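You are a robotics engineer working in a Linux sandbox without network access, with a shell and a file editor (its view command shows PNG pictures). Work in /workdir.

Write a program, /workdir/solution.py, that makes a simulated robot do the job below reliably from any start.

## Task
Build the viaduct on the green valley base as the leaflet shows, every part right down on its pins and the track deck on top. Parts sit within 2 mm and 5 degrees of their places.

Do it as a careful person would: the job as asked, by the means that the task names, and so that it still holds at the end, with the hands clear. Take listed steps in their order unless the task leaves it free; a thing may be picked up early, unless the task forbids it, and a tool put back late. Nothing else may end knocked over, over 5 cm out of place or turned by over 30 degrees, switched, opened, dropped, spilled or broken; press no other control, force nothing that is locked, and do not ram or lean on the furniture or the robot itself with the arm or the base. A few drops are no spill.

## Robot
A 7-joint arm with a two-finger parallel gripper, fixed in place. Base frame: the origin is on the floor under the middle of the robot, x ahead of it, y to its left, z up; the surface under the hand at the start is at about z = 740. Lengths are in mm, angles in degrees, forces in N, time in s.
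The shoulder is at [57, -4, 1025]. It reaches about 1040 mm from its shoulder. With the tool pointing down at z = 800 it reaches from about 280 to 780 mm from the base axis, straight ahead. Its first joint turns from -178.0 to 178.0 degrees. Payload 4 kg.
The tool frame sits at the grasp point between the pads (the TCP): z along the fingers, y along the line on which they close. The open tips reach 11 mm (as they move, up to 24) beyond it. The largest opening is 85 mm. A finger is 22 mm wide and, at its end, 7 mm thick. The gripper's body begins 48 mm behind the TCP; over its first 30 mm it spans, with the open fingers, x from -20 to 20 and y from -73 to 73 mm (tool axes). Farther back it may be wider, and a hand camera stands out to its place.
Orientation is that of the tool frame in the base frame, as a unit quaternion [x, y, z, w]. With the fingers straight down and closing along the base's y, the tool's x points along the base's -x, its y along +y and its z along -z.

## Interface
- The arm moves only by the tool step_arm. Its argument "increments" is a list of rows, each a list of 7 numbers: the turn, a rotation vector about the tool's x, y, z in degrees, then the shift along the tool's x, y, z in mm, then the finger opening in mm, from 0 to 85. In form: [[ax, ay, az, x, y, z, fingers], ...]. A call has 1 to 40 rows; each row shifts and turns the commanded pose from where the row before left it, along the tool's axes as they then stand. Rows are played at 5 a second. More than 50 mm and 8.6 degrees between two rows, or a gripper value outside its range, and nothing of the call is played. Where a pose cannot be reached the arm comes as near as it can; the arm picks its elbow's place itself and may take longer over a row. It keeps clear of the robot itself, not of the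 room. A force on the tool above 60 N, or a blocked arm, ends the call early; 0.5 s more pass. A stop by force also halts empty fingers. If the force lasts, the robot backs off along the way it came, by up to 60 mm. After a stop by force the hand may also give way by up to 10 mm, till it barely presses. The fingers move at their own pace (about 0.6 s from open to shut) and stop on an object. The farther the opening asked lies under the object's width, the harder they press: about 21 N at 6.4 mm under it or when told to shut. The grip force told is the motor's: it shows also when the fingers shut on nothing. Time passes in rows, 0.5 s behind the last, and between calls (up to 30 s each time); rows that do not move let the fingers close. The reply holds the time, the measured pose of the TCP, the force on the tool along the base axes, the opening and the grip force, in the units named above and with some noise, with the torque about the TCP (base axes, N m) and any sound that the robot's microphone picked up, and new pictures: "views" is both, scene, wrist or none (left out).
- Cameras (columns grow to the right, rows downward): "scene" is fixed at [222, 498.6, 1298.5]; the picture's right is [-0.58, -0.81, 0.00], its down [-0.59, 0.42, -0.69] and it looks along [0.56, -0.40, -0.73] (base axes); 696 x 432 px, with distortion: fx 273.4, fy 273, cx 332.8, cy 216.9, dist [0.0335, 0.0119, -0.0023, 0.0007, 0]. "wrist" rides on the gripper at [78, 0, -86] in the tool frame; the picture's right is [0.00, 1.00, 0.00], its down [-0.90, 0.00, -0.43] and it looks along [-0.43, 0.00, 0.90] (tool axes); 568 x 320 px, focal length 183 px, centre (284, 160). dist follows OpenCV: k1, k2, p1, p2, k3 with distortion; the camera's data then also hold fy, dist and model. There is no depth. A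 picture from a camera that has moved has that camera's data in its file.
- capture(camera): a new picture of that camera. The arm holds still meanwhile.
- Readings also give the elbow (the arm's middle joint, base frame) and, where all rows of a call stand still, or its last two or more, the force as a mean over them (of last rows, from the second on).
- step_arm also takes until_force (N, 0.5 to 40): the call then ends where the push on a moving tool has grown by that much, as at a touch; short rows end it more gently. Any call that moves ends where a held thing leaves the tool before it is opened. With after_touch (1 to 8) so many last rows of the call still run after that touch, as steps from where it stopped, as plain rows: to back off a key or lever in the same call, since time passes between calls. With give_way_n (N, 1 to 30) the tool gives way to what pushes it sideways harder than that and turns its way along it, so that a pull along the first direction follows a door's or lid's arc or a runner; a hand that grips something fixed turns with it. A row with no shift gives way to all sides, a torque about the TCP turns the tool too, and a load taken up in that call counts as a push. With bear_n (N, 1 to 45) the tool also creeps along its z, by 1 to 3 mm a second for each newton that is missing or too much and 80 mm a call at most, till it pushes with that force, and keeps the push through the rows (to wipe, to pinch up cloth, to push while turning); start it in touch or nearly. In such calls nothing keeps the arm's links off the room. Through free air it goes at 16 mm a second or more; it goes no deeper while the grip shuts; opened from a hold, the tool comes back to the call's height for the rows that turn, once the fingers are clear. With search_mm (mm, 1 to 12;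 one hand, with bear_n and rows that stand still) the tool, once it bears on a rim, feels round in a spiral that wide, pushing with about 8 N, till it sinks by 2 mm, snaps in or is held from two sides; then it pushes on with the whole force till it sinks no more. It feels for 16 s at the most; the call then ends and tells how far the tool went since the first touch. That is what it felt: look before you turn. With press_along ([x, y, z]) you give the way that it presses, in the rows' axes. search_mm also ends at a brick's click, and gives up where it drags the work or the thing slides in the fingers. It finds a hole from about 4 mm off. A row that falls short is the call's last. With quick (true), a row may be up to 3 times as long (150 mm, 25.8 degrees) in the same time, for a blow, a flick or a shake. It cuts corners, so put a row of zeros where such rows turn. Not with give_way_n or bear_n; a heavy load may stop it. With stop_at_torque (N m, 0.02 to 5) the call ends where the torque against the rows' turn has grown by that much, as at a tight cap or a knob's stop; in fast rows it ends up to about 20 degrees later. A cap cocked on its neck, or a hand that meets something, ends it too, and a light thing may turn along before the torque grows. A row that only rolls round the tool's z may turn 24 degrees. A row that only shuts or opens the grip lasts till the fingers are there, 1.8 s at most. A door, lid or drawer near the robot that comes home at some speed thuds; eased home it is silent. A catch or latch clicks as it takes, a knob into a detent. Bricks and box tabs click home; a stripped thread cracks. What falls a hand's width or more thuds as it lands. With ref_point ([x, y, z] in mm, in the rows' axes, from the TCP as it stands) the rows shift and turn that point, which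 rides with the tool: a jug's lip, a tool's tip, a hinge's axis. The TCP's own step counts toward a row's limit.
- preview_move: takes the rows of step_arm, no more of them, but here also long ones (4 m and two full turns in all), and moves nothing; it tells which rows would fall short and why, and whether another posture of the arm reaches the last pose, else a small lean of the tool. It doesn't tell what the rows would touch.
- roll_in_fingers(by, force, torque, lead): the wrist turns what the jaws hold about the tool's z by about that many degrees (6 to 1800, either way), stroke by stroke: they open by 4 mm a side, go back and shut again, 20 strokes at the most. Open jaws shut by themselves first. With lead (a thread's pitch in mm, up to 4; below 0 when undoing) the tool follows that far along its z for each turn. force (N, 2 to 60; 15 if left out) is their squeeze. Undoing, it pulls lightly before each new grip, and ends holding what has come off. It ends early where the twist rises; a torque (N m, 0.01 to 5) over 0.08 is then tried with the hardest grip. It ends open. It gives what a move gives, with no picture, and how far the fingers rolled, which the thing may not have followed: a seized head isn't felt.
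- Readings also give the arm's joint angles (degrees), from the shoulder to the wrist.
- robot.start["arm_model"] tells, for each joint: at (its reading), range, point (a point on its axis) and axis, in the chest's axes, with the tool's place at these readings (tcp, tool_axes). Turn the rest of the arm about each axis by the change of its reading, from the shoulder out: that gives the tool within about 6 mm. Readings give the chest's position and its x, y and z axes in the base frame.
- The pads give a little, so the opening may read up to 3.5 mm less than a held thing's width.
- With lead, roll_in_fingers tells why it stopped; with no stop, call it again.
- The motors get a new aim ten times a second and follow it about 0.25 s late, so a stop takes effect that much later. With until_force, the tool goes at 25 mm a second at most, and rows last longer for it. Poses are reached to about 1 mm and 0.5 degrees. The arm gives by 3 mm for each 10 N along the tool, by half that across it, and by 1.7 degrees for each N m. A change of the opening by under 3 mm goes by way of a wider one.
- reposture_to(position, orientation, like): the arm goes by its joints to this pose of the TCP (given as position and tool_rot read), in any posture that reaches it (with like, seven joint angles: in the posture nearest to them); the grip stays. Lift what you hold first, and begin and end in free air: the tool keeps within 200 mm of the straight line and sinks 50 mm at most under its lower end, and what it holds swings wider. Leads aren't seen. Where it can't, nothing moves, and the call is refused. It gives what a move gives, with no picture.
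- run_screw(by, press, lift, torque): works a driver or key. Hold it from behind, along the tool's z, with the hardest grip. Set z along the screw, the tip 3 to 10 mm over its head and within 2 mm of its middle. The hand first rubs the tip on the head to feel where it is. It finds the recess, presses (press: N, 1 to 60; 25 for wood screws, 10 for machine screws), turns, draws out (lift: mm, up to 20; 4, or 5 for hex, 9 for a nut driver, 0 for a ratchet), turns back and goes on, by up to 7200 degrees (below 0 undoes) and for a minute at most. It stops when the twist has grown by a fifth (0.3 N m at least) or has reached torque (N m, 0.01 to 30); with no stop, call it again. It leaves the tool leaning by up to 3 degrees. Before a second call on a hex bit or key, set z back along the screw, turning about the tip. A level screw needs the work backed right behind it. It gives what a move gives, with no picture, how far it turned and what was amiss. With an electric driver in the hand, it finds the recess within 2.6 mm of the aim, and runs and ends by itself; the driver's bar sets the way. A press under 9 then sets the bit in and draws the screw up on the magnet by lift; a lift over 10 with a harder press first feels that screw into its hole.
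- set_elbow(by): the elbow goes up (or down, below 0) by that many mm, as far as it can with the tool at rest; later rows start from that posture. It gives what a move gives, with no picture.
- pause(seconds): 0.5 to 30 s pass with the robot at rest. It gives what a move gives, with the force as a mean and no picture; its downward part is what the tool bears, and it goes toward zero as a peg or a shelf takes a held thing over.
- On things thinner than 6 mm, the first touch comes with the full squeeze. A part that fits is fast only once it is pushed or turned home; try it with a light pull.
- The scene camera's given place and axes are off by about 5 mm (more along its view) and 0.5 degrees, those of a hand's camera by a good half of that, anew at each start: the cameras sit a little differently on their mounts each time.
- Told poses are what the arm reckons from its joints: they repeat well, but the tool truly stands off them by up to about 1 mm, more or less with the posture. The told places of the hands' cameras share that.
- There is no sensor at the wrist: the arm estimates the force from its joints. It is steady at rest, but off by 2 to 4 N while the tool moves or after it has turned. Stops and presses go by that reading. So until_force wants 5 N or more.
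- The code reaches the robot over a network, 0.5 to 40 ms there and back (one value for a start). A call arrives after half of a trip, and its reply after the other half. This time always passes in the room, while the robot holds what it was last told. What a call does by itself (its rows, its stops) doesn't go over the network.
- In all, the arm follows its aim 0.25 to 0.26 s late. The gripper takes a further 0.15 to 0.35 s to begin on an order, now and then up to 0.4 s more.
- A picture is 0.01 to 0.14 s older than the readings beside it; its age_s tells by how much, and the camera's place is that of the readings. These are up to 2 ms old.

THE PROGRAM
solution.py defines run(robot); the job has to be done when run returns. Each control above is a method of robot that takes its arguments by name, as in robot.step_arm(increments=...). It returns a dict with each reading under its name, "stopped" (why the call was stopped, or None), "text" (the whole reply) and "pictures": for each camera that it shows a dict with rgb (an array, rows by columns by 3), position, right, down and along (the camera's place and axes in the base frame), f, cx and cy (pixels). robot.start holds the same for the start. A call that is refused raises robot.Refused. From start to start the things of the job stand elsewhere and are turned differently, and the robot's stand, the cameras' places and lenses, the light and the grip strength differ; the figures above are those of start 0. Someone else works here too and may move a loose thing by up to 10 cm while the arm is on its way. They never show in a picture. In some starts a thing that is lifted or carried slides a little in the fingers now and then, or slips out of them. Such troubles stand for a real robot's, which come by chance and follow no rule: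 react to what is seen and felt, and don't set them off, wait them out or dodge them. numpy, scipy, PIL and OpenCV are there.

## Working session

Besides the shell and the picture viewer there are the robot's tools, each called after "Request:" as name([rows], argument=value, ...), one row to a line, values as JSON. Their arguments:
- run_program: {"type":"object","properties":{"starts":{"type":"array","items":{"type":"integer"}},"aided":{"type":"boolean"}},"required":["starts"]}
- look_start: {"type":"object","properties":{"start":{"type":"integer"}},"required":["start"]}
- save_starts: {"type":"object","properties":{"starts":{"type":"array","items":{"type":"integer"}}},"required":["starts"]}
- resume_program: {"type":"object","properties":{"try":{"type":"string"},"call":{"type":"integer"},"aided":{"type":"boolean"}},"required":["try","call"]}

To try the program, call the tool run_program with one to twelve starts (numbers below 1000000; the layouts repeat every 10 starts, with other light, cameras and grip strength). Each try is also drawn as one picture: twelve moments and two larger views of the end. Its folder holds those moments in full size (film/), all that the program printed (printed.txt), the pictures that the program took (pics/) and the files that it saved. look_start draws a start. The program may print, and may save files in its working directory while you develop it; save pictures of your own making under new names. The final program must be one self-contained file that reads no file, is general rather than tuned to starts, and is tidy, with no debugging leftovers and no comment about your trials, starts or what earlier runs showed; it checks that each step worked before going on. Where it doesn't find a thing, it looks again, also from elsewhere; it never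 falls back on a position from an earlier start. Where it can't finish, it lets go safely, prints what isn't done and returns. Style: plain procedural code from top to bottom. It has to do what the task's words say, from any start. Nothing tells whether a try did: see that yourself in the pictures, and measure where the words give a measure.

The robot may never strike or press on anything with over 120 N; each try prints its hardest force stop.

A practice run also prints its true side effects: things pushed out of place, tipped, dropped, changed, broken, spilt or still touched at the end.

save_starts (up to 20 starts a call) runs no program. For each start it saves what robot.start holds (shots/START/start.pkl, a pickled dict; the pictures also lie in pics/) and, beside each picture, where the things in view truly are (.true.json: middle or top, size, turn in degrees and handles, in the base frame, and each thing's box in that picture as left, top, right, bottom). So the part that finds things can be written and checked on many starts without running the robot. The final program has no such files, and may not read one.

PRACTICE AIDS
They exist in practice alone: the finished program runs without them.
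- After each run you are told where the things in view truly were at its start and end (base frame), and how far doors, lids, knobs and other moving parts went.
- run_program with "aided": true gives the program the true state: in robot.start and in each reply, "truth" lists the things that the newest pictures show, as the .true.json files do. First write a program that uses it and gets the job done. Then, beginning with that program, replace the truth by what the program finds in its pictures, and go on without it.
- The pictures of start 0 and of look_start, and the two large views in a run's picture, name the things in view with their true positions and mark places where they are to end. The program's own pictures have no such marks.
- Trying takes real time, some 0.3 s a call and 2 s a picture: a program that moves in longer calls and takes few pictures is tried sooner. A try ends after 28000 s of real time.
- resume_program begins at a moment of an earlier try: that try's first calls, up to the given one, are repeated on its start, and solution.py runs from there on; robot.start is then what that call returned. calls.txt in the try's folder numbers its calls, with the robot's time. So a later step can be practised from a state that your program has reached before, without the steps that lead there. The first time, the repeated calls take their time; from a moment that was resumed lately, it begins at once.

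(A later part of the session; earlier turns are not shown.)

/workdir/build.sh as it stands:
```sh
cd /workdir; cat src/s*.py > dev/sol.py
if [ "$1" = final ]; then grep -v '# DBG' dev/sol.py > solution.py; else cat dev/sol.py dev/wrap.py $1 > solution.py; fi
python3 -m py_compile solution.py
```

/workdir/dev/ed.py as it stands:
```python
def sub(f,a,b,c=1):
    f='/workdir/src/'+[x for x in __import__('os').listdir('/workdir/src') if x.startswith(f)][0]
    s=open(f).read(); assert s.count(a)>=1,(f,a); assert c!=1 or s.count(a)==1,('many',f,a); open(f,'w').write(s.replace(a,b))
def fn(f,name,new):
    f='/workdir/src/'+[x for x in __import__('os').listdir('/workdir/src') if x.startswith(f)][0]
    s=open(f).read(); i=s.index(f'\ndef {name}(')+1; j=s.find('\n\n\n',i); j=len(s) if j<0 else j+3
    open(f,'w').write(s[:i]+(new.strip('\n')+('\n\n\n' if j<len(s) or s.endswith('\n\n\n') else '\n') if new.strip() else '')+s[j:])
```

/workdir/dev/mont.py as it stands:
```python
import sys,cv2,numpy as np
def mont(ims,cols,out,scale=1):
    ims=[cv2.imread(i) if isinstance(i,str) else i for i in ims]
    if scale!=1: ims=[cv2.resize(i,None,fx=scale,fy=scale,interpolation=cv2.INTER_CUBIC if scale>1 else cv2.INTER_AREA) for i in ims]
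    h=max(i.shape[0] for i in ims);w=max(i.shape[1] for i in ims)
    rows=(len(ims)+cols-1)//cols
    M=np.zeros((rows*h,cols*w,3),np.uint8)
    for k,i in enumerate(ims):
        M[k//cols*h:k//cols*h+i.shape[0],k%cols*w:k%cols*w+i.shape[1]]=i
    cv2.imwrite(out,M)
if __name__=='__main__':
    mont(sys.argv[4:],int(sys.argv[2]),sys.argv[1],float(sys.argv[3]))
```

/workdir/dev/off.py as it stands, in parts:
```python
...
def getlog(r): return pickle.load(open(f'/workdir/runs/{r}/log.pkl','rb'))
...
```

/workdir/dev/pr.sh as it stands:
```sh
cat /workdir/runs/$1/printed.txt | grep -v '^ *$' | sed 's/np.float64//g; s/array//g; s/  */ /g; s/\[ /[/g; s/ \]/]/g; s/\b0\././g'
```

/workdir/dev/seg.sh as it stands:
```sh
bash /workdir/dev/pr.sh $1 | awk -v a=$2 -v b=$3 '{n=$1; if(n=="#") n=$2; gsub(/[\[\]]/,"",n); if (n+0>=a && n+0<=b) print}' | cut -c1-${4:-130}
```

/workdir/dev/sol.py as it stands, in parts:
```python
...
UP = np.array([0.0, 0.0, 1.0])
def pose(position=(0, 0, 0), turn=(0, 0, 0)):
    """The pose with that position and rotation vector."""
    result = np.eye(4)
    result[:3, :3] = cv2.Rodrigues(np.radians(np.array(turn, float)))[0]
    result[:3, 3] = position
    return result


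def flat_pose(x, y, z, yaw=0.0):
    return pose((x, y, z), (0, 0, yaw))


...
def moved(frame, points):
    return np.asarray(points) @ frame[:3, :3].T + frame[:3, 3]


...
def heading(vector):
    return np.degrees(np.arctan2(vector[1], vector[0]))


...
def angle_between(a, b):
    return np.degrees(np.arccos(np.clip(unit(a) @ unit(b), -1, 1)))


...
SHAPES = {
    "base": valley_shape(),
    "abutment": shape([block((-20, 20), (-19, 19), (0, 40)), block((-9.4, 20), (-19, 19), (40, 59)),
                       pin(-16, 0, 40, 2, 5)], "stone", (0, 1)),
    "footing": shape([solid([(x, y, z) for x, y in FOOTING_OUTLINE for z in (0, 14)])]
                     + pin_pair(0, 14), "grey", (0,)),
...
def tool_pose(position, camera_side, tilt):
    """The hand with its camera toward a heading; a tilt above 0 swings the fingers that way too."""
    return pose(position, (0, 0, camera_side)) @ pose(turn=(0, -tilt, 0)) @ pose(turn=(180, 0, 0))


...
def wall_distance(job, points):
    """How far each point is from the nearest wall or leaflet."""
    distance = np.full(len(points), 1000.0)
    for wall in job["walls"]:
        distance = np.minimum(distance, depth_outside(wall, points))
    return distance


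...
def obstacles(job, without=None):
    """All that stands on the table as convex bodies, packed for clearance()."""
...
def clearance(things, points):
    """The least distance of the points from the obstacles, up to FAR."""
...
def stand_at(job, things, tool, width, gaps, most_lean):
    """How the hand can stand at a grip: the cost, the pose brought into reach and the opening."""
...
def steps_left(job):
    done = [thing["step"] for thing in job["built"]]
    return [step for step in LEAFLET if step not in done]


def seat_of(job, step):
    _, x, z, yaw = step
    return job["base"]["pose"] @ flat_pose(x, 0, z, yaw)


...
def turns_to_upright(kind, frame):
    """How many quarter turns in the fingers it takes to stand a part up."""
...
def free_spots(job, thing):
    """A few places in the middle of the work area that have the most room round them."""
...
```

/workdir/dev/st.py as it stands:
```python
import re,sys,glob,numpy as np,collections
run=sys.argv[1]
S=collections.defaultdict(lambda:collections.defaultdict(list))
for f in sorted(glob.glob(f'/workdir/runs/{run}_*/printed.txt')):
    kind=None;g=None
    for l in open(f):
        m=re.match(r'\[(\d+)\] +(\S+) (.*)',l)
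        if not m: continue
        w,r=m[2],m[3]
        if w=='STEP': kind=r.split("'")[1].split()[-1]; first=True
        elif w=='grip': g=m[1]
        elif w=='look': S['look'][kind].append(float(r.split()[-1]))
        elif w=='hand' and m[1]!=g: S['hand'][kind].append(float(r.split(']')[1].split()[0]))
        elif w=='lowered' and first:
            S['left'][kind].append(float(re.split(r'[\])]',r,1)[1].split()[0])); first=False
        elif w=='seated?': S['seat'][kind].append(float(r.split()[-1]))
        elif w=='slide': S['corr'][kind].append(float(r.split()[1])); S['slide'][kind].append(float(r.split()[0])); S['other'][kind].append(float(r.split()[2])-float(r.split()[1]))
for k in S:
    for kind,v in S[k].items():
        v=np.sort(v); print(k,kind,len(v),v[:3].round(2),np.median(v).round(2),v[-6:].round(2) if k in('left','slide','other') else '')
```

```bash
cd /workdir && cat > tmp/e4.py <<'E'
import sys; sys.path.insert(0,'/workdir/dev')
from ed import *
fn('s8','parking_goals','''
def awkwardness(job, things, kind, goal):
    """The cost of a part's heading for its next move: to its seat, or one more quarter turn."""
    turns = turns_to_upright(kind, goal)
    if turns == 0:
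        due = next(step for step in steps_left(job) if step[0] == kind)
        return angle_between(goal[:3, 0], seat_of(job, due)[:3, 0]) / 120
    lean = -goal[:3, 2] if turns == 1 else goal[:3, 0]
    tool = tool_pose(moved(goal, SHAPES[kind]["middle"]) + 30 * UP, heading(lean), 50)
    return (stand_at(job, things, tool, 40, (6,), 0) or [4.0])[0]


def parking_goals(job, thing, frames):
    """Poses at the free spots, each with a cost, for a part that lies as in one of the frames."""
    shape, things = SHAPES[thing["kind"]], obstacles(job, thing)
    goals = []
    for (rank, spot), frame in itertools.product(enumerate(free_spots(job, thing)), frames):
        low = [*moved(frame, shape["middle"])[:2], moved(frame, shape["corners"])[:, 2].min()]
        straight = heading(job["front"][:3, 0]) - heading(frame[:3, 0])
        for turn in range(0, 360, 30):
            goal = flat_pose(*spot, straight + turn) @ pose(-np.array(low)) @ frame
            skin = moved(goal, shape["skin"])
            if min(clearance(things, skin), wall_distance(job, skin).min()) > 12:
                goals.append((0.4 * rank + awkwardness(job, things, thing["kind"], goal), goal))
    return sorted(goals, key=lambda goal: goal[0])
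''')
E
python3 tmp/e4.py && bash build.sh && cd dev; export OMP_NUM_THREADS=1; sed -i "s/            print('   ',u\['kind'\] if.*/            print('  >',u['kind'] if u is not t else '',turns_to_upright(u['kind'],u['pose']),'c',round(plan['cost'],1),'w',round(plan['width']),end='')/; s/        print(kind,rest\[2,:3\].*/        print('\\\\n',kind,rest[2,:3].round(1),end='')/" t24.py; (timeout 500 python3 t24.py 2 footing girder abutment cap > ../tmp/o1.txt 2>&1 & timeout 500 python3 t24.py 1 cap footing "short pier" girder > ../tmp/o2.txt 2>&1; wait); cat ../tmp/o1.txt ../tmp/o2.txt | sed 's/  */ /g'
```

```text
 footing [1. 0. 0.] > 1 c 3.9 w 14 > 0 c 6.1 w 56
 footing [-1. 0. 0.] > 0 c 6.1 w 56
 footing [ 0.6 0. -0.8] > 1 c 5.3 w 56 > 0 c 6.1 w 56
 footing [-0.6 0. -0.8] > 1 c 6.3 w 56 > 0 c 6.1 w 56
 girder [1. 0. 0.] > 0 c 5.1 w 23
 girder [0. 1. 0.] > 1 c 4.6 w 16 > 0 c 4.0 w 23
 girder [ 0. -1. 0.] > 1 c 4.2 w 16 > 0 c 4.0 w 23
 girder [-1. 0. 0.] > 0 c 3.9 w 23
 girder [ 0. 0. -1.] > 1 c 3.5 w 23 > 0 c 3.7 w 23
 abutment [1. 0. 0.] > 1 c 0.5 w 38 > 0 c 3.6 w 38
 abutment [0. 1. 0.] > 1 c 0.4 w 40 > 0 c 3.7 w 40
 abutment [ 0. -1. 0.] > 0 c 4.0 w 40
 abutment [-1. 0. 0.] > 0 c 2.9 w 38
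 abutment [ 0. 0. -1.] > 1 c 4.2 w 38 > 0 c 2.8 w 38
 cap [1. 0. 0.] > 1 c 4.8 w 38 > 0 c 4.3 w 38
 cap [ 0. -1. 0.] > 0 c 4.8 w 24
 cap [0. 1. 0.] > 0 c 6.3 w 24
 cap [-1. 0. 0.] > 0 c 7.7 w 38
 cap [ 0.7 0. -0.7] > 1 c 2.0 w 38 > 0 c 4.3 w 38
 cap [-0.7 0. -0.7] > 1 c 1.6 w 38 > 0 c 4.1 w 38
 cap [ 0. -0.3 -1. ] > 1 c 5.8 w 24 > 0 c 3.9 w 24
 cap [ 0. 0.3 -1. ] > 1 c 6.7 w 24 > 0 c 4.7 w 24
 cap [1. 0. 0.] > 0 c 5.5 w 38
 cap [ 0. -1. 0.] > 0 c 6.2 w 24
 cap [0. 1. 0.] > 0 c 4.1 w 24
 cap [-1. 0. 0.] > 0 c 4.1 w 38
 cap [ 0.7 0. -0.7] > 1 c 2.0 w 38 > 0 c 4.3 w 38
 cap [-0.7 0. -0.7] > 1 c 1.3 w 38 > 0 c 4.1 w 38
 cap [ 0. -0.3 -1. ] > 1 c 3.9 w 24 > 0 c 4.7 w 24
 cap [ 0. 0.3 -1. ] > 1 c 6.6 w 38 > 0 c 4.1 w 38
 footing [1. 0. 0.] > 1 c 2.7 w 14 > 0 c 6.1 w 56
 footing [-1. 0. 0.] > 0 c 7.7 w 56
 footing [ 0.6 0. -0.8] > 1 c 7.8 w 56 > 0 c 6.1 w 56
 footing [-0.6 0. -0.8] > 2 c 5.4 w 29 > 1 c 3.2 w 56 > 0 c 6.1 w 56
 short pier [1. 0. 0.] > 1 c 1.1 w 32 > 0 c 3.6 w 32
 short pier [ 0. -1. 0.] > 0 c 5.3 w 18
 short pier [0. 1. 0.] > 0 c 5.1 w 18
 short pier [-1. 0. 0.] > 1 c 0.7 w 32 > 0 c 3.6 w 32
 girder [1. 0. 0.] > 0 c 3.7 w 23
 girder [0. 1. 0.] > 1 c 4.3 w 16 > 0 c 4.0 w 23
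 girder [ 0. -1. 0.] > 1 c 4.3 w 16 > 0 c 4.0 w 23
 girder [-1. 0. 0.] > 1 c 0.5 w 23 > 0 c 3.5 w 23
 girder [ 0. 0. -1.] > 1 c 3.4 w 23 > 0 c 3.7 w 23
```

Request:
run_program(starts=[30,31,32,33,34,35,36,37,38,39])

```text
start 30: the program ran to its end; ended at 927 s after 452 calls; force stops 0; side effects: none; picture: runs/013_start30/film.png
truly, at the start (base frame, mm): stone abutment middle [608.0, -347.0, 771.0], turned 78.0 degrees; stone abutment middle [449.0, 127.0, 771.0], turned 11.0 degrees; pier footing middle [418.0, -9.0, 751.0], turned -155.0 degrees; short stone pier middle [540.0, -313.0, 763.0], turned -162.0 degrees; pier cap middle [437.0, 64.0, 748.0], turned -19.0 degrees; pier footing middle [491.0, 247.0, 751.0], turned 87.0 degrees; tall stone pier middle [664.0, -215.0, 775.0], turned 65.0 degrees; pier cap middle [642.0, -42.0, 748.0], turned -87.0 degrees; pier footing middle [691.0, 41.0, 751.0], turned 82.0 degrees; medium stone pier middle [688.0, -117.0, 769.0], turned -159.0 degrees; pier cap middle [591.0, -92.0, 748.0], turned 100.0 degrees; girder span middle [713.0, 231.0, 748.0], turned 14.0 degrees; girder span middle [588.0, 90.0, 748.0], turned -96.0 degrees; girder span middle [438.0, -189.0, 748.0], turned 24.0 degrees; girder span middle [421.0, -110.0, 748.0], turned -158.0 degrees; track deck middle [535.0, -56.0, 748.0], turned -91.0 degrees
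truly, at the end (base frame, mm): stone abutment middle [770.0, -247.0, 831.0], turned -90.0 degrees; stone abutment middle [770.0, 133.0, 831.0], turned 90.0 degrees; pier footing middle [770.0, -57.0, 763.0], turned 90.0 degrees; short stone pier middle [770.0, 33.0, 813.0], turned 91.0 degrees; pier cap middle [770.0, 33.0, 836.0], turned 91.0 degrees; pier footing middle [770.0, 33.0, 787.0], turned 90.0 degrees; tall stone pier middle [770.0, -57.0, 801.0], turned 90.0 degrees; pier cap middle [770.0, -147.0, 836.0], turned -90.0 degrees; pier footing middle [770.0, -147.0, 775.0], turned 90.0 degrees; medium stone pier middle [770.0, -148.0, 807.0], turned -90.0 degrees; pier cap middle [770.0, -57.0, 836.0], turned -90.0 degrees; girder span middle [770.0, -12.0, 848.0], turned 90.0 degrees; girder span middle [770.0, -192.0, 848.0], turned -90.0 degrees; girder span middle [769.0, 78.0, 848.0], turned 90.0 degrees; girder span middle [770.0, -102.0, 848.0], turned -90.0 degrees; track deck middle [770.0, -56.0, 857.0], turned -90.0 degrees

start 31: the program ran to its end; ended at 1347 s after 654 calls; force stops 0; side effects: none; picture: runs/013_start31/film.png
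truly, at the start (base frame, mm): stone abutment middle [606.0, -172.0, 771.0], turned -38.0 degrees; stone abutment middle [616.0, 162.0, 771.0], turned -178.0 degrees; pier footing middle [399.0, 251.0, 751.0], turned -94.0 degrees; short stone pier middle [703.0, -209.0, 763.0], turned 86.0 degrees; pier cap middle [623.0, -101.0, 748.0], turned 10.0 degrees; pier footing middle [458.0, 359.0, 751.0], turned -129.0 degrees; tall stone pier middle [567.0, -234.0, 775.0], turned -102.0 degrees; pier cap middle [541.0, 410.0, 748.0], turned -175.0 degrees; pier footing middle [587.0, 36.0, 751.0], turned -118.0 degrees; medium stone pier middle [540.0, -110.0, 769.0], turned 94.0 degrees; pier cap middle [558.0, 103.0, 748.0], turned -62.0 degrees; girder span middle [364.0, 149.0, 748.0], turned 120.0 degrees; girder span middle [644.0, 276.0, 748.0], turned -128.0 degrees; girder span middle [402.0, -63.0, 748.0], turned 66.0 degrees; girder span middle [378.0, -197.0, 748.0], turned 60.0 degrees; track deck middle [492.0, 43.0, 748.0], turned -90.0 degrees
truly, at the end (base frame, mm): stone abutment middle [720.0, -147.0, 831.0], turned -90.0 degrees; stone abutment middle [720.0, 233.0, 831.0], turned 91.0 degrees; pier footing middle [720.0, 133.0, 787.0], turned -90.0 degrees; short stone pier middle [720.0, 133.0, 813.0], turned 90.0 degrees; pier cap middle [720.0, -47.0, 836.0], turned -90.0 degrees; pier footing middle [720.0, -47.0, 775.0], turned 90.0 degrees; tall stone pier middle [720.0, 43.0, 801.0], turned -91.0 degrees; pier cap middle [720.0, 43.0, 836.0], turned -90.0 degrees; pier footing middle [720.0, 43.0, 763.0], turned -91.0 degrees; medium stone pier middle [720.0, -47.0, 807.0], turned -90.0 degrees; pier cap middle [720.0, 133.0, 836.0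], turned -90.0 degrees; girder span middle [720.0, -3.0, 848.0], turned -90.0 degrees; girder span middle [720.0, -92.0, 848.0], turned 90.0 degrees; girder span middle [720.0, 178.0, 848.0], turned -90.0 degrees; girder span middle [720.0, 88.0, 848.0], turned 90.0 degrees; track deck middle [720.0, 43.0, 857.0], turned -90.0 degrees

start 32: the program ran to its end; ended at 994 s after 490 calls; force stops 0; side effects: none; picture: runs/013_start32/film.png
truly, at the start (base frame, mm): stone abutment middle [569.0, -217.0, 771.0], turned -122.0 degrees; stone abutment middle [475.0, 232.0, 771.0], turned 69.0 degrees; pier footing middle [599.0, 337.0, 751.0], turned -135.0 degrees; short stone pier middle [352.0, -234.0, 763.0], turned -45.0 degrees; pier cap middle [792.0, 285.0, 748.0], turned -23.0 degrees; pier footing middle [408.0, -10.0, 751.0], turned 176.0 degrees; tall stone pier middle [374.0, -111.0, 775.0], turned 71.0 degrees; pier cap middle [540.0, 176.0, 748.0], turned 163.0 degrees; pier footing middle [600.0, 94.0, 751.0], turned -93.0 degrees; medium stone pier middle [597.0, -114.0, 769.0], turned 110.0 degrees; pier cap middle [446.0, -289.0, 748.0], turned 178.0 degrees; girder span middle [618.0, 208.0, 748.0], turned -56.0 degrees; girder span middle [602.0, -38.0, 748.0], turned 20.0 degrees; girder span middle [349.0, 103.0, 748.0], turned 39.0 degrees; girder span middle [551.0, -308.0, 748.0], turned 33.0 degrees; track deck middle [492.0, -7.0, 748.0], turned -90.0 degrees
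truly, at the end (base frame, mm): stone abutment middle [720.0, -197.0, 831.0], turned -89.0 degrees; stone abutment middle [720.0, 183.0, 831.0], turned 90.0 degrees; pier footing middle [720.0, -97.0, 775.0], turned -90.0 degrees; short stone pier middle [720.0, 83.0, 813.0], turned -90.0 degrees; pier cap middle [720.0, -7.0, 836.0], turned -90.0 degrees; pier footing middle [720.0, -7.0, 763.0], turned -90.0 degrees; tall stone pier middle [720.0, -7.0, 801.0], turned 90.0 degrees; pier cap middle [720.0, 83.0, 836.0], turned -90.0 degrees; pier footing middle [720.0, 83.0, 787.0], turned -90.0 degrees; medium stone pier middle [720.0, -97.0, 807.0], turned 90.0 degrees; pier cap middle [720.0, -97.0, 836.0], turned -90.0 degrees; girder span middle [720.0, 38.0, 848.0], turned 90.0 degrees; girder span middle [720.0, 128.0, 848.0], turned 90.0 degrees; girder span middle [720.0, -52.0, 848.0], turned -90.0 degrees; girder span middle [720.0, -142.0, 848.0], turned -90.0 degrees; track deck middle [720.0, -7.0, 857.0], turned 90.0 degrees

start 33: the program ran to its end; ended at 1107 s after 529 calls; force stops 0; side effects: none; picture: runs/013_start33/film.png
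truly, at the start (base frame, mm): stone abutment middle [506.0, -377.0, 771.0], turned -166.0 degrees; stone abutment middle [569.0, -174.0, 771.0], turned 79.0 degrees; pier footing middle [603.0, -385.0, 751.0], turned -34.0 degrees; short stone pier middle [243.0, -437.0, 763.0], turned -117.0 degrees; pier cap middle [702.0, -194.0, 748.0], turned -16.0 degrees; pier footing middle [732.0, -293.0, 751.0], turned 39.0 degrees; tall stone pier middle [362.0, -274.0, 775.0], turned -118.0 degrees; pier cap middle [345.0, -667.0, 748.0], turned -140.0 degrees; pier footing middle [654.0, -295.0, 751.0], turned 55.0 degrees; medium stone pier middle [294.0, -635.0, 769.0], turned -117.0 degrees; pier cap middle [222.0, -491.0, 748.0], turned 137.0 degrees; girder span middle [462.0, -178.0, 748.0], turned 65.0 degrees; girder span middle [584.0, -261.0, 748.0], turned 32.0 degrees; girder span middle [420.0, -463.0, 748.0], turned -9.0 degrees; girder span middle [288.0, -293.0, 748.0], turned 112.0 degrees; track deck middle [406.0, -355.0, 748.0], turned -134.0 degrees
truly, at the end (base frame, mm): stone abutment middle [709.0, -380.0, 831.0], turned 46.0 degrees; stone abutment middle [440.0, -649.0, 831.0], turned -135.0 degrees; pier footing middle [511.0, -578.0, 775.0], turned -135.0 degrees; short stone pier middle [638.0, -451.0, 813.0], turned 46.0 degrees; pier cap middle [574.0, -515.0, 836.0], turned 45.0 degrees; pier footing middle [575.0, -515.0, 763.0], turned 45.0 degrees; tall stone pier middle [574.0, -515.0, 801.0], turned 45.0 degrees; pier cap middle [511.0, -578.0, 836.0], turned 45.0 degrees; pier footing middle [638.0, -451.0, 787.0], turned 45.0 degrees; medium stone pier middle [511.0, -578.0, 807.0], turned -135.0 degrees; pier cap middle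 [638.0, -451.0, 836.0], turned -133.0 degrees; girder span middle [543.0, -547.0, 848.0], turned 45.0 degrees; girder span middle [606.0, -483.0, 848.0], turned -135.0 degrees; girder span middle [670.0, -419.0, 848.0], turned -136.0 degrees; track deck middle [574.0, -514.0, 857.0], turned -135.0 degrees; viaduct leaflet middle [649.0, -676.0, 873.0], turned -129.0 degrees

start 34: the program ran to its end; ended at 988 s after 486 calls; force stops 0; side effects: none; picture: runs/013_start34/film.png
truly, at the start (base frame, mm): stone abutment middle [390.0, -193.0, 771.0], turned 147.0 degrees; stone abutment middle [626.0, 319.0, 771.0], turned -164.0 degrees; pier footing middle [556.0, 245.0, 751.0], turned 125.0 degrees; short stone pier middle [418.0, -73.0, 763.0], turned 109.0 degrees; pier cap middle [437.0, 358.0, 748.0], turned -133.0 degrees; pier footing middle [604.0, -60.0, 751.0], turned 103.0 degrees; tall stone pier middle [324.0, -97.0, 775.0], turned -178.0 degrees; pier cap middle [711.0, 309.0, 748.0], turned 50.0 degrees; pier footing middle [591.0, 78.0, 751.0], turned -174.0 degrees; medium stone pier middle [650.0, 134.0, 769.0], turned -62.0 degrees; pier cap middle [374.0, 35.0, 748.0], turned 95.0 degrees; girder span middle [401.0, 232.0, 748.0], turned 51.0 degrees; girder span middle [647.0, 52.0, 748.0], turned -84.0 degrees; girder span middle [521.0, -214.0, 748.0], turned -16.0 degrees; girder span middle [563.0, -140.0, 748.0], turned -31.0 degrees; track deck middle [477.0, 103.0, 748.0], turned -90.0 degrees
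truly, at the end (base frame, mm): stone abutment middle [720.0, -147.0, 831.0], turned -90.0 degrees; stone abutment middle [720.0, 233.0, 831.0], turned 90.0 degrees; pier footing middle [720.0, -47.0, 775.0], turned 90.0 degrees; short stone pier middle [720.0, 133.0, 813.0], turned -90.0 degrees; pier cap middle [720.0, 133.0, 836.0], turned -91.0 degrees; pier footing middle [720.0, 43.0, 763.0], turned 90.0 degrees; tall stone pier middle [720.0, 43.0, 801.0], turned -90.0 degrees; pier cap middle [720.0, -47.0, 836.0], turned 90.0 degrees; pier footing middle [720.0, 133.0, 787.0], turned -90.0 degrees; medium stone pier middle [720.0, -48.0, 807.0], turned 90.0 degrees; pier cap middle [720.0, 43.0, 836.0], turned -90.0 degrees; girder span middle [720.0, 88.0, 848.0], turned 90.0 degrees; girder span middle [720.0, -92.0, 848.0], turned -90.0 degrees; girder span middle [720.0, -2.0, 848.0], turned 90.0 degrees; girder span middle [720.0, 178.0, 848.0], turned 90.0 degrees; track deck middle [721.0, 43.0, 857.0], turned 90.0 degrees

start 35: the program ran to its end; ended at 1113 s after 560 calls; force stops 0; side effects: none; picture: runs/013_start35/film.png
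truly, at the start (base frame, mm): stone abutment middle [448.0, -155.0, 771.0], turned 5.0 degrees; stone abutment middle [629.0, 359.0, 771.0], turned -176.0 degrees; pier footing middle [780.0, 318.0, 751.0], turned 3.0 degrees; short stone pier middle [654.0, -243.0, 763.0], turned 141.0 degrees; pier cap middle [478.0, 43.0, 748.0], turned -75.0 degrees; pier footing middle [649.0, 75.0, 751.0], turned 79.0 degrees; tall stone pier middle [731.0, -205.0, 775.0], turned -37.0 degrees; pier cap middle [673.0, -99.0, 748.0], turned 24.0 degrees; pier footing middle [647.0, 243.0, 751.0], turned -18.0 degrees; medium stone pier middle [616.0, -143.0, 769.0], turned -95.0 degrees; pier cap middle [535.0, -183.0, 748.0], turned 31.0 degrees; girder span middle [675.0, 1.0, 748.0], turned -30.0 degrees; girder span middle [441.0, 293.0, 748.0], turned -175.0 degrees; girder span middle [395.0, 68.0, 748.0], turned -29.0 degrees; girder span middle [456.0, -62.0, 748.0], turned 154.0 degrees; track deck middle [557.0, 113.0, 748.0], turned -92.0 degrees
truly, at the end (base frame, mm): stone abutment middle [770.0, 233.0, 831.0], turned 90.0 degrees; pier footing middle [770.0, -47.0, 775.0], turned -90.0 degrees; short stone pier middle [770.0, 133.0, 813.0], turned -90.0 degrees; pier cap middle [770.0, -47.0, 836.0], turned 90.0 degrees; pier footing middle [770.0, 43.0, 763.0], turned -89.0 degrees; tall stone pier middle [770.0, 43.0, 801.0], turned 90.0 degrees; pier cap middle [770.0, 43.0, 836.0], turned -90.0 degrees; pier footing middle [770.0, 133.0, 787.0], turned 90.0 degrees; medium stone pier middle [770.0, -48.0, 807.0], turned -90.0 degrees; pier cap middle [770.0, 133.0, 836.0], turned -90.0 degrees; girder span middle [770.0, 178.0, 848.0], turned 90.0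 degrees; girder span middle [770.0, 88.0, 848.0], turned 90.0 degrees; girder span middle [771.0, -92.0, 848.0], turned 90.0 degrees; girder span middle [770.0, -2.0, 848.0], turned 90.0 degrees; track deck middle [770.0, 44.0, 857.0], turned 90.0 degrees; concrete buffer stop middle [544.0, 448.0, 754.0], turned -2.0 degrees

start 36: the program ran to its end; ended at 1057 s after 515 calls; force stops 0; side effects: none; picture: runs/013_start36/film.png
truly, at the start (base frame, mm): stone abutment middle [795.0, -266.0, 771.0], turned 22.0 degrees; stone abutment middle [361.0, 102.0, 771.0], turned 108.0 degrees; pier footing middle [513.0, 265.0, 751.0], turned 58.0 degrees; short stone pier middle [318.0, -243.0, 763.0], turned -23.0 degrees; pier cap middle [704.0, -307.0, 748.0], turned -179.0 degrees; pier footing middle [433.0, 48.0, 751.0], turned -129.0 degrees; tall stone pier middle [371.0, -128.0, 775.0], turned -11.0 degrees; pier cap middle [582.0, 201.0, 748.0], turned 166.0 degrees; pier footing middle [594.0, 62.0, 751.0], turned 152.0 degrees; medium stone pier middle [644.0, -170.0, 769.0], turned -174.0 degrees; pier cap middle [449.0, -68.0, 748.0], turned 145.0 degrees; girder span middle [689.0, 196.0, 748.0], turned 47.0 degrees; girder span middle [602.0, -40.0, 748.0], turned 25.0 degrees; girder span middle [572.0, -227.0, 748.0], turned 121.0 degrees; girder span middle [424.0, -305.0, 748.0], turned 118.0 degrees; track deck middle [505.0, -63.0, 748.0], turned -90.0 degrees
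truly, at the end (base frame, mm): stone abutment middle [720.0, -247.0, 831.0], turned -90.0 degrees; stone abutment middle [720.0, 133.0, 831.0], turned 90.0 degrees; pier footing middle [720.0, 33.0, 787.0], turned 90.0 degrees; short stone pier middle [720.0, 33.0, 813.0], turned 90.0 degrees; pier cap middle [720.0, -147.0, 836.0], turned -90.0 degrees; pier footing middle [720.0, -57.0, 763.0], turned 90.0 degrees; tall stone pier middle [721.0, -57.0, 801.0], turned 90.0 degrees; pier cap middle [720.0, -57.0, 836.0], turned -90.0 degrees; pier footing middle [720.0, -147.0, 775.0], turned 90.0 degrees; medium stone pier middle [720.0, -147.0, 807.0], turned 90.0 degrees; pier cap middle [720.0, 33.0, 836.0], turned -90.0 degrees; girder span middle [720.0, -192.0, 848.0], turned 90.0 degrees; girder span middle [720.0, -102.0, 848.0], turned -90.0 degrees; girder span middle [721.0, 78.0, 848.0], turned -90.0 degrees; girder span middle [721.0, -11.0, 848.0], turned -90.0 degrees; track deck middle [720.0, -56.0, 857.0], turned -90.0 degrees

start 37: the program ran to its end; ended at 1073 s after 451 calls; force stops 0; side effects: none; picture: runs/013_start37/film.png
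truly, at the start (base frame, mm): stone abutment middle [463.0, 14.0, 771.0], turned 24.0 degrees; stone abutment middle [791.0, 287.0, 771.0], turned 57.0 degrees; pier footing middle [441.0, 160.0, 751.0], turned -89.0 degrees; short stone pier middle [538.0, -290.0, 763.0], turned 148.0 degrees; pier cap middle [507.0, -117.0, 748.0], turned -8.0 degrees; pier footing middle [429.0, 226.0, 751.0], turned 101.0 degrees; tall stone pier middle [422.0, -115.0, 775.0], turned -84.0 degrees; pier cap middle [663.0, -4.0, 748.0], turned 4.0 degrees; pier footing middle [631.0, 286.0, 751.0], turned 118.0 degrees; medium stone pier middle [638.0, -202.0, 769.0], turned -69.0 degrees; pier cap middle [769.0, -254.0, 748.0], turned -39.0 degrees; girder span middle [662.0, 99.0, 748.0], turned -102.0 degrees; girder span middle [719.0, 228.0, 748.0], turned 5.0 degrees; girder span middle [412.0, -211.0, 748.0], turned 17.0 degrees; girder span middle [676.0, -82.0, 748.0], turned 156.0 degrees; track deck middle [563.0, -27.0, 748.0], turned -88.0 degrees
truly, at the end (base frame, mm): stone abutment middle [770.0, -197.0, 831.0], turned -89.0 degrees; stone abutment middle [770.0, 183.0, 831.0], turned 90.0 degrees; pier footing middle [770.0, 83.0, 787.0], turned -90.0 degrees; short stone pier middle [770.0, 83.0, 813.0], turned -90.0 degrees; pier cap middle [770.0, -7.0, 836.0], turned 90.0 degrees; pier footing middle [770.0, -7.0, 763.0], turned -90.0 degrees; tall stone pier middle [771.0, -7.0, 801.0], turned 90.0 degrees; pier cap middle [770.0, 83.0, 836.0], turned 90.0 degrees; pier footing middle [770.0, -97.0, 775.0], turned 90.0 degrees; medium stone pier middle [770.0, -97.0, 807.0], turned 90.0 degrees; girder span middle [662.0, 99.0, 748.0], turned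 -102.0 degrees; girder span middle [719.0, 228.0, 748.0], turned 5.0 degrees; girder span middle [412.0, -211.0, 748.0], turned 17.0 degrees; girder span middle [676.0, -82.0, 748.0], turned 156.0 degrees; track deck middle [563.0, -27.0, 748.0], turned -88.0 degrees; viaduct leaflet middle [943.0, -24.0, 873.0], turned -93.0 degrees

start 38: the program ran to its end; ended at 1029 s after 513 calls; force stops 0; side effects: none; picture: runs/013_start38/film.png
truly, at the start (base frame, mm): stone abutment middle [450.0, -42.0, 771.0], turned 55.0 degrees; stone abutment middle [477.0, 203.0, 771.0], turned -41.0 degrees; pier footing middle [613.0, 119.0, 751.0], turned -8.0 degrees; short stone pier middle [622.0, 44.0, 763.0], turned -174.0 degrees; pier cap middle [693.0, -75.0, 748.0], turned -99.0 degrees; pier footing middle [818.0, 335.0, 751.0], turned -42.0 degrees; tall stone pier middle [591.0, -60.0, 775.0], turned -164.0 degrees; pier cap middle [723.0, -208.0, 748.0], turned -154.0 degrees; pier footing middle [477.0, 66.0, 751.0], turned -139.0 degrees; medium stone pier middle [687.0, 63.0, 769.0], turned -132.0 degrees; pier cap middle [381.0, 47.0, 748.0], turned -68.0 degrees; girder span middle [609.0, 266.0, 748.0], turned 160.0 degrees; girder span middle [548.0, 358.0, 748.0], turned 22.0 degrees; girder span middle [646.0, -196.0, 748.0], turned -110.0 degrees; girder span middle [438.0, -171.0, 748.0], turned -154.0 degrees; track deck middle [542.0, 43.0, 748.0], turned -90.0 degrees
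truly, at the end (base frame, mm): stone abutment middle [770.0, -148.0, 831.0], turned -90.0 degrees; stone abutment middle [770.0, 233.0, 831.0], turned 90.0 degrees; pier footing middle [770.0, 133.0, 787.0], turned -90.0 degrees; short stone pier middle [770.0, 133.0, 813.0], turned 90.0 degrees; pier cap middle [770.0, 43.0, 836.0], turned -90.0 degrees; pier footing middle [770.0, -47.0, 775.0], turned 90.0 degrees; tall stone pier middle [770.0, 43.0, 801.0], turned -90.0 degrees; pier cap middle [770.0, -47.0, 836.0], turned -89.0 degrees; pier footing middle [770.0, 43.0, 763.0], turned -90.0 degrees; medium stone pier middle [770.0, -47.0, 807.0], turned -90.0 degrees; pier cap middle [770.0, 132.0, 836.0], turned -90.0 degrees; girder span middle [771.0, -2.0, 848.0], turned -90.0 degrees; girder span middle [771.0, 88.0, 848.0], turned 90.0 degrees; girder span middle [770.0, -92.0, 848.0], turned -90.0 degrees; girder span middle [771.0, 178.0, 848.0], turned 90.0 degrees; track deck middle [770.0, 43.0, 857.0], turned 90.0 degrees

start 39: the program ran to its end; ended at 880 s after 426 calls; force stops 0; side effects: none; picture: runs/013_start39/film.png
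truly, at the start (base frame, mm): stone abutment middle [447.0, -140.0, 771.0], turned 167.0 degrees; stone abutment middle [579.0, 53.0, 771.0], turned -170.0 degrees; pier footing middle [777.0, 176.0, 751.0], turned 46.0 degrees; short stone pier middle [568.0, -402.0, 763.0], turned -124.0 degrees; pier cap middle [602.0, -120.0, 748.0], turned 38.0 degrees; pier footing middle [645.0, -8.0, 751.0], turned -174.0 degrees; tall stone pier middle [579.0, -239.0, 775.0], turned -103.0 degrees; pier cap middle [361.0, -119.0, 748.0], turned -153.0 degrees; pier footing middle [671.0, 177.0, 751.0], turned 10.0 degrees; medium stone pier middle [618.0, -300.0, 769.0], turned 12.0 degrees; pier cap middle [651.0, -243.0, 748.0], turned -163.0 degrees; girder span middle [427.0, 160.0, 748.0], turned 151.0 degrees; girder span middle [378.0, 30.0, 748.0], turned -81.0 degrees; girder span middle [444.0, -307.0, 748.0], turned 168.0 degrees; girder span middle [392.0, -201.0, 748.0], turned 176.0 degrees; track deck middle [510.0, -70.0, 748.0], turned -90.0 degrees
truly, at the end (base frame, mm): stone abutment middle [720.0, -297.0, 831.0], turned -90.0 degrees; stone abutment middle [720.0, 83.0, 831.0], turned 89.0 degrees; pier footing middle [720.0, -107.0, 763.0], turned 90.0 degrees; short stone pier middle [720.0, -17.0, 813.0], turned 90.0 degrees; pier cap middle [719.0, -107.0, 836.0], turned -90.0 degrees; pier footing middle [720.0, -197.0, 775.0], turned 90.0 degrees; tall stone pier middle [720.0, -107.0, 801.0], turned -90.0 degrees; pier cap middle [720.0, -17.0, 836.0], turned 90.0 degrees; pier footing middle [720.0, -17.0, 787.0], turned -90.0 degrees; medium stone pier middle [720.0, -197.0, 807.0], turned -90.0 degrees; pier cap middle [720.0,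 -197.0, 836.0], turned 90.0 degrees; girder span middle [720.0, 28.0, 848.0], turned -89.0 degrees; girder span middle [720.0, -243.0, 848.0], turned 90.0 degrees; girder span middle [720.0, -153.0, 848.0], turned -90.0 degrees; girder span middle [720.0, -62.0, 848.0], turned -90.0 degrees; track deck middle [720.0, -107.0, 857.0], turned -90.0 degrees
```

```bash
cd /workdir; python3 dev/st.py 013 2>/dev/null; for s in 30 31 32 33 34 35 36 37 38 39; do echo "== $s"; bash dev/pr.sh 013_start$s | grep -E "stock|SLIP|GONE|BAD|NO |PUSH|Not done|built|surveyed|REFUSED|Trace|False None" | cut -c1-110 | head -14; done
```

```text
look abutment 24 [0.59 0.59 0.6 ] 0.67 
look footing 44 [0.66 0.7  0.71] 0.84 
look pier 34 [0.6  0.61 0.67] 0.76 
look cap 34 [0.68 0.72 0.73] 0.84 
look girder 43 [0.5  0.53 0.56] 0.81 
look deck 10 [0.58 0.65 0.66] 0.69 
corr abutment 20 [0.67 0.72 0.74] 0.82 
corr footing 33 [0.73 0.76 0.77] 0.84 
corr pier 31 [0.  0.7 0.7] 0.78 
corr cap 30 [0.44 0.55 0.62] 0.76 
corr girder 44 [0.44 0.45 0.49] 0.7 
corr deck 10 [0.78 0.84 0.88] 0.92 
slide abutment 20 [-1.   -0.25  0.  ] 0.0 [0.   0.25 0.25 0.25 0.75 2.5 ]
slide footing 33 [-1.  -0.5 -0.5] 0.0 [0.25 0.25 0.25 3.   3.75 3.75]
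slide pier 31 [-8.   -0.25 -0.25] 0.0 [0.   0.25 2.   2.25 3.   6.75]
slide cap 30 [-0.5 -0.5 -0.5] 0.0 [0.25 0.25 0.25 0.5  1.5  9.75]
slide girder 44 [-1.25 -1.   -0.5 ] -0.25 [0.25 0.25 0.25 3.5  4.   5.25]
slide deck 10 [0. 0. 0.] 0.0 [0.   0.   0.   0.   0.25 2.  ]
other abutment 20 [-0.3  -0.29 -0.27] -0.24 [-0.16 -0.16 -0.14 -0.13 -0.12 -0.11]
other footing 33 [-0.07 -0.06 -0.06] -0.04 [-0.01 -0.01 -0.01  0.    0.    0.01]
other pier 31 [-0.23 -0.22 -0.21] -0.15 [-0.09 -0.08 -0.08 -0.05 -0.04  0.  ]
other cap 30 [-0.04 -0.04 -0.04] -0.02 [0.   0.   0.   0.   0.02 0.22]
other girder 44 [-0.13 -0.1  -0.08] -0.04 [-0.01  0.    0.    0.01  0.01  0.02]
other deck 10 [-0.14 -0.14 -0.14] -0.11 [-0.12 -0.1  -0.1  -0.09 -0.06 -0.04]
hand abutment 20 [0.52 0.56 0.58] 0.69 
hand footing 33 [0.63 0.68 0.68] 0.77 
hand pier 30 [0.65 0.65 0.67] 0.74 
hand cap 29 [0.58 0.62 0.62] 0.74 
hand girder 40 [0.54 0.56 0.56] 0.67 
hand deck 9 [0.68 0.69 0.69] 0.69 
left abutment 20 [-0.75 -0.74 -0.65] 0.0 [0.12 0.16 0.3  0.45 0.8  1.13]
left footing 30 [-0.45 -0.45 -0.4 ] 0.0 [0.4  0.5  0.54 0.6  1.05 1.29]
left pier 30 [-0.4  -0.25 -0.24] 0.1 [0.21 0.25 0.29 0.5  0.75 1.06]
left cap 29 [-1.05 -0.96 -0.86] -0.24 [0.25 0.29 0.4  0.4  0.66 0.77]
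left girder 37 [-1.74 -0.96 -0.75] -0.15 [0.3  0.31 0.35 0.4  0.87 5.61]
left deck 9 [-0.85 -0.41 -0.25] -0.1 [-0.1  -0.1   0.    0.    0.01  0.31]
seat abutment 23 [0.   0.01 0.57] 0.73 
seat footing 34 [0.58 0.64 0.66] 0.82 
seat pier 35 [0.48 0.49 0.53] 0.63 
seat cap 47 [0.56 0.57 0.6 ] 0.77 
seat girder 112 [0.52 0.56 0.56] 0.72 
seat deck 186 [0. 0. 0.] 0.68 
== 30
[32] stock [] 739.91 [73.78 .47 -86.19] [768.52 -57.7 739.91 . . -89.97] .53
[149] PUSH 4.96
The viaduct is built.
== 31
[32] stock [] 740.2 [75.06 .84 -83.89] [719.63 42.04 740.2 -. -. -90.03] .67
[62] SLIPPED [674.7 -162.9 902.6]
[87] GONE cap [622.09 -101.77 746.2] .41
[87] GONE medium pier [539.88 -110.47 765.2] .44
# 111 REFUSED reposture_to it found no way there; nothing moved
[136] GONE abutment [577.77 -159.06 769.7] .0
[136] NO PICK
The viaduct is built.
== 32
[32] stock [] 740.2 [74.77 -2.07 -87.69] [719.36 -7.19 740.2 -. -. -90.] .51
The viaduct is built.
== 33
[32] stock [] 739.8 [79.29 -2.75 -84.47] [574.43 -513.98 739.8 -. -. -134.95] .69
[35] GONE abutment [506.06 -376.91 769.3] .0
[35] NO PICK
[120] PUSH 5.95
[164] SLIPPED [500. -384.2 855.2]
[186] SLIPPED [508.4 -416.6 854.4]
# 340 REFUSED reposture_to it found no way there; nothing moved
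The viaduct is built.
== 34
[32] stock [] 739.8 [79.13 .96 -90.93] [719.55 43.25 739.8 . . -89.94] .56
[196] SLIPPED [650.8 234.7 903.3]
[291] SLIPPED [638.2 227. 895.6]
The viaduct is built.
== 35
[32] stock [] 739.8 [74.42 -1.47 -86.12] [771.14 43.42 739.8 . . -89.88] .64
[101] PUSH 6.4
[116] BAD GRIP [.53 .37 -.22 -.07 -.4 -.02] [-.4, .4, .9]
[143] BAD GRIP [-.31 .6 -.29 -.06 -.05 -.07] [-1.5, 1.3, .9]
[169] BAD GRIP [1.68 2.01 -2.39 .06 -.03 .31] [.0, .7, 2.8]
[195] BAD GRIP [5.49 .51 -5.78 .17 .55 -.24] [-1.2, .3, 5.5]
[218] BAD GRIP [2.91 -.23 -2.31 .22 -.06 -.03] [.5, .4, 3.4]
[243] BAD GRIP [5.36 1.45 -5.42 .3 .35 .31] [1.8, 1.8, 4.1]
The viaduct is built.
== 36
[32] stock [] 740.2 [78.03 -2.07 -91.6] [720.9 -57.29 740.2 . . -89.99] .6
[44] SLIPPED [698.5 136. 906.3]
The viaduct is built.
== 37
[32] stock [] 739.8 [74.53 -1.05 -82.17] [769.8 -7.02 739.8 . . -89.93] .62
[218] STEP ('cap', 90) False None
[247] surveyed 14 [] [('cap', ([769.12, -253.65, 745.8]), ([., ., 1.]), (.82))]
[247] STEP ('cap', 90) False None
[276] surveyed 14 [] [('cap', ([769.55, -252.97, 745.8]), ([., ., 1.]), (.79))]
[276] STEP ('cap', 90) False None
[305] surveyed 14 [] [('cap', ([769.68, -253.07, 745.8]), ([., ., 1.]), (.86))]
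[305] STEP ('cap', 90) False None
[334] surveyed 14 [] [('cap', ([769.51, -253.39, 745.8]), ([., ., 1.]), (.86))]
[334] STEP ('cap', 90) False None
[363] surveyed 14 [] [('cap', ([769.57, -253.11, 745.8]), ([., ., 1.]), (.81))]
[363] STEP ('cap', 90) False None
[392] surveyed 14 [] [('cap', ([769.13, -253.36, 745.8]), ([., ., 1.]), (.8))]
[392] STEP ('cap', 90) False None
== 38
[32] stock [] 739.8 [78.07 .04 -86.48] [770.58 43.8 739.8 . . -89.88] .49
[114] BAD GRIP [.77 1.44 -2.5 .14 .02 -.11] [1.1, 2.0, 2.4]
[277] BAD GRIP [-.15 -.14 -.29 -.07 .32 -.11] [-.7, -.3, -1.0]
[303] BAD GRIP [.27 .27 .69 .4 -.08 .15] [1.3, -.3, -.7]
The viaduct is built.
== 39
[32] stock [] 740.2 [74.98 -.37 -83.58] [719.57 -107.02 740.2 . . -89.93] .64
[97] BAD GRIP [.3 -.84 -.85 -.03 -.07 -.18] [.8, -.3, -1.6]
# 196 REFUSED reposture_to it found no way there; nothing moved
The viaduct is built.
```

```bash
cd /workdir && bash dev/seg.sh 013_start35 108 275 | grep -v searched | cut -c1-100; echo; bash dev/seg.sh 013_start38 106 114; bash dev/seg.sh 013_start38 268 335 | grep -v searched; bash dev/seg.sh 013_start39 88 98; grep -h "seated? .* False" runs/013_*/printed.txt | wc -l;  for s in 30 31 32 33 34 35 36 37 38 39; do bash dev/pr.sh 013_start$s | grep "seated? .* False" | sed "s/^/$s /"; done
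```

```text
[112] look [.25 -.45 .08] .82
[116] grip .0 33.29 [.53 .37 -.22]
[116] BAD GRIP [.53 .37 -.22 -.07 -.4 -.02] [-.4, .4, .9]
[134] STEP ('footing', 90) False ('footing', ([847., 314.]), (9.7))
[139] look [-.23 -.24 .06] .86
[143] grip .0 20.6 [-.31 .6 -.29]
[143] BAD GRIP [-.31 .6 -.29 -.06 -.05 -.07] [-1.5, 1.3, .9]
[160] STEP ('footing', 90) False ('footing', ([852., 312.]), (10.2))
[165] look [-.28 -.52 .24] .82
[169] grip 16.4 33.59 [1.68 2.01 -2.39]
[169] BAD GRIP [1.68 2.01 -2.39 .06 -.03 .31] [.0, .7, 2.8]
[186] STEP ('footing', 90) False ('footing', ([853., 298.]), (10.1))
[191] look [-.03 -.06 .06] .8
[195] grip 4.8 30.59 [5.49 .51 -5.78]
[195] BAD GRIP [5.49 .51 -5.78 .17 .55 -.24] [-1.2, .3, 5.5]
[209] STEP ('footing', 90) False ('footing', ([845., 314.]), (10.0))
[214] look [.17 -.14 -.13] .87
[218] grip 14.4 28.69 [2.91 -.23 -2.31]
[218] BAD GRIP [2.91 -.23 -2.31 .22 -.06 -.03] [.5, .4, 3.4]
[234] STEP ('footing', 90) False ('footing', ([848., 308.]), (10.4))
[239] look [.28 -.4 -.09] .86
[243] grip 4.8 30.59 [5.36 1.45 -5.42]
[243] BAD GRIP [5.36 1.45 -5.42 .3 .35 .31] [1.8, 1.8, 4.1]
[259] STEP ('footing', 90) False ('footing', ([845., 323.]), (8.7))
[264] look [.47 .04 .07] .8
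[268] grip 45.2 45.25 [-.67 -.43 .7]
[273] parked .46

[110] look [.08 -.1 -.7] .7
[114] grip 16.9 29.22 [.77 1.44 -2.5]
[114] BAD GRIP [.77 1.44 -2.5 .14 .02 -.11] [1.1, 2.0, 2.4]
[268] seated? cap [-.22 -.28 . . . .03] True .78 .78
[268] STEP ('cap', 90) True ('cap', ([724., -207.]), (2.7))
[273] look [-.12 .65 .51] .74
[277] grip .0 24.0 [-.15 -.14 -.29]
[277] BAD GRIP [-.15 -.14 -.29 -.07 .32 -.11] [-.7, -.3, -1.0]
[295] STEP ('cap', 90) False ('cap', ([807., -242.]), (10.6))
[299] look [.04 1.05 -.09] .72
[303] grip .0 18.17 [.27 .27 .69]
[303] BAD GRIP [.27 .27 .69 .4 -.08 .15] [1.3, -.3, -.7]
[320] STEP ('cap', 90) False ('cap', ([822., -238.]), (11.9))
[328] look [-.03 -.62 -.28] .75
[332] grip 22.7 30.53 [-.37 -.27 -.38]
[88] seated? footing [.21 .15 . . . .08] True .89 .88
[88] STEP ('footing', 0) True ('footing', ([777., 176.]), (1.8))
[93] look [-.04 -.15 -.04] .81
[97] grip .0 26.0 [.3 -.84 -.85]
[97] BAD GRIP [.3 -.84 -.85 -.03 -.07 -.18] [.8, -.3, -1.6]
11
30 [412] seated? deck [. -.33 . . . .23] False .7 .0
31 [611] seated? deck [-. -.33 . . . -.15] False .82 .0
32 [442] seated? deck [-. -.34 . . . -.16] False .68 .0
33 [493] seated? deck [.69 .14 . . . -.07] False .85 .0
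34 [442] seated? deck [-. .58 . . . .1] False .75 .0
35 [520] seated? deck [-. .24 . . . .23] False .85 .0
36 [47] seated? abutment [2.14 1.47 . . . .02] False .11 .0
36 [64] seated? abutment [6.09 -5.07 .05 -.43 -1.5 -.35] False .19 .01
36 [477] seated? deck [-. -.6 . . . -.13] False .73 .0
38 [473] seated? deck [. .58 . . . -.02] False .64 .0
39 [390] seated? deck [-1.45 -.24 . . . .2] False .8 .0
```

```bash
cd /workdir/dev && cat pics.py; python3 - <<'E'
from off import *
ims=[]
for r,ii in (('013_start35',(139,143,165,169)),('013_start38',(110,114,299,303))):
    log=getlog(r)
    for i in ii: ims.append(np.ascontiguousarray(np.array(log[i][2]['pictures']['wrist']['rgb'],np.uint8)[...,::-1]))
mont(ims,2,'../tmp/a.png',.8)
E
```

```text
import sys,pickle,numpy as np,cv2
from mont import mont
log=pickle.load(open(f'/workdir/runs/{sys.argv[1]}/log.pkl','rb'))
sc=float(sys.argv[2]); ims=[]
for a in sys.argv[3:]:
    i=int(a.rstrip('c'))
    while not (isinstance(log[i][2],dict) and log[i][2].get('pictures')): i-=1
    p=log[i][2]['pictures']; im=np.ascontiguousarray(np.array(p.get('wrist',p.get('scene'))['rgb'],np.uint8)[...,::-1])
    if a.endswith('c'): im=np.ascontiguousarray(im[20:280,154:414])
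    im=cv2.resize(im,None,fx=sc,fy=sc,interpolation=cv2.INTER_CUBIC)
    cv2.putText(im,str(i),(4,16),0,.6,(0,0,255),2); ims.append(im)
mont(ims,max(1,1700//ims[0].shape[1]),'/workdir/tmp/a.png',1)
```

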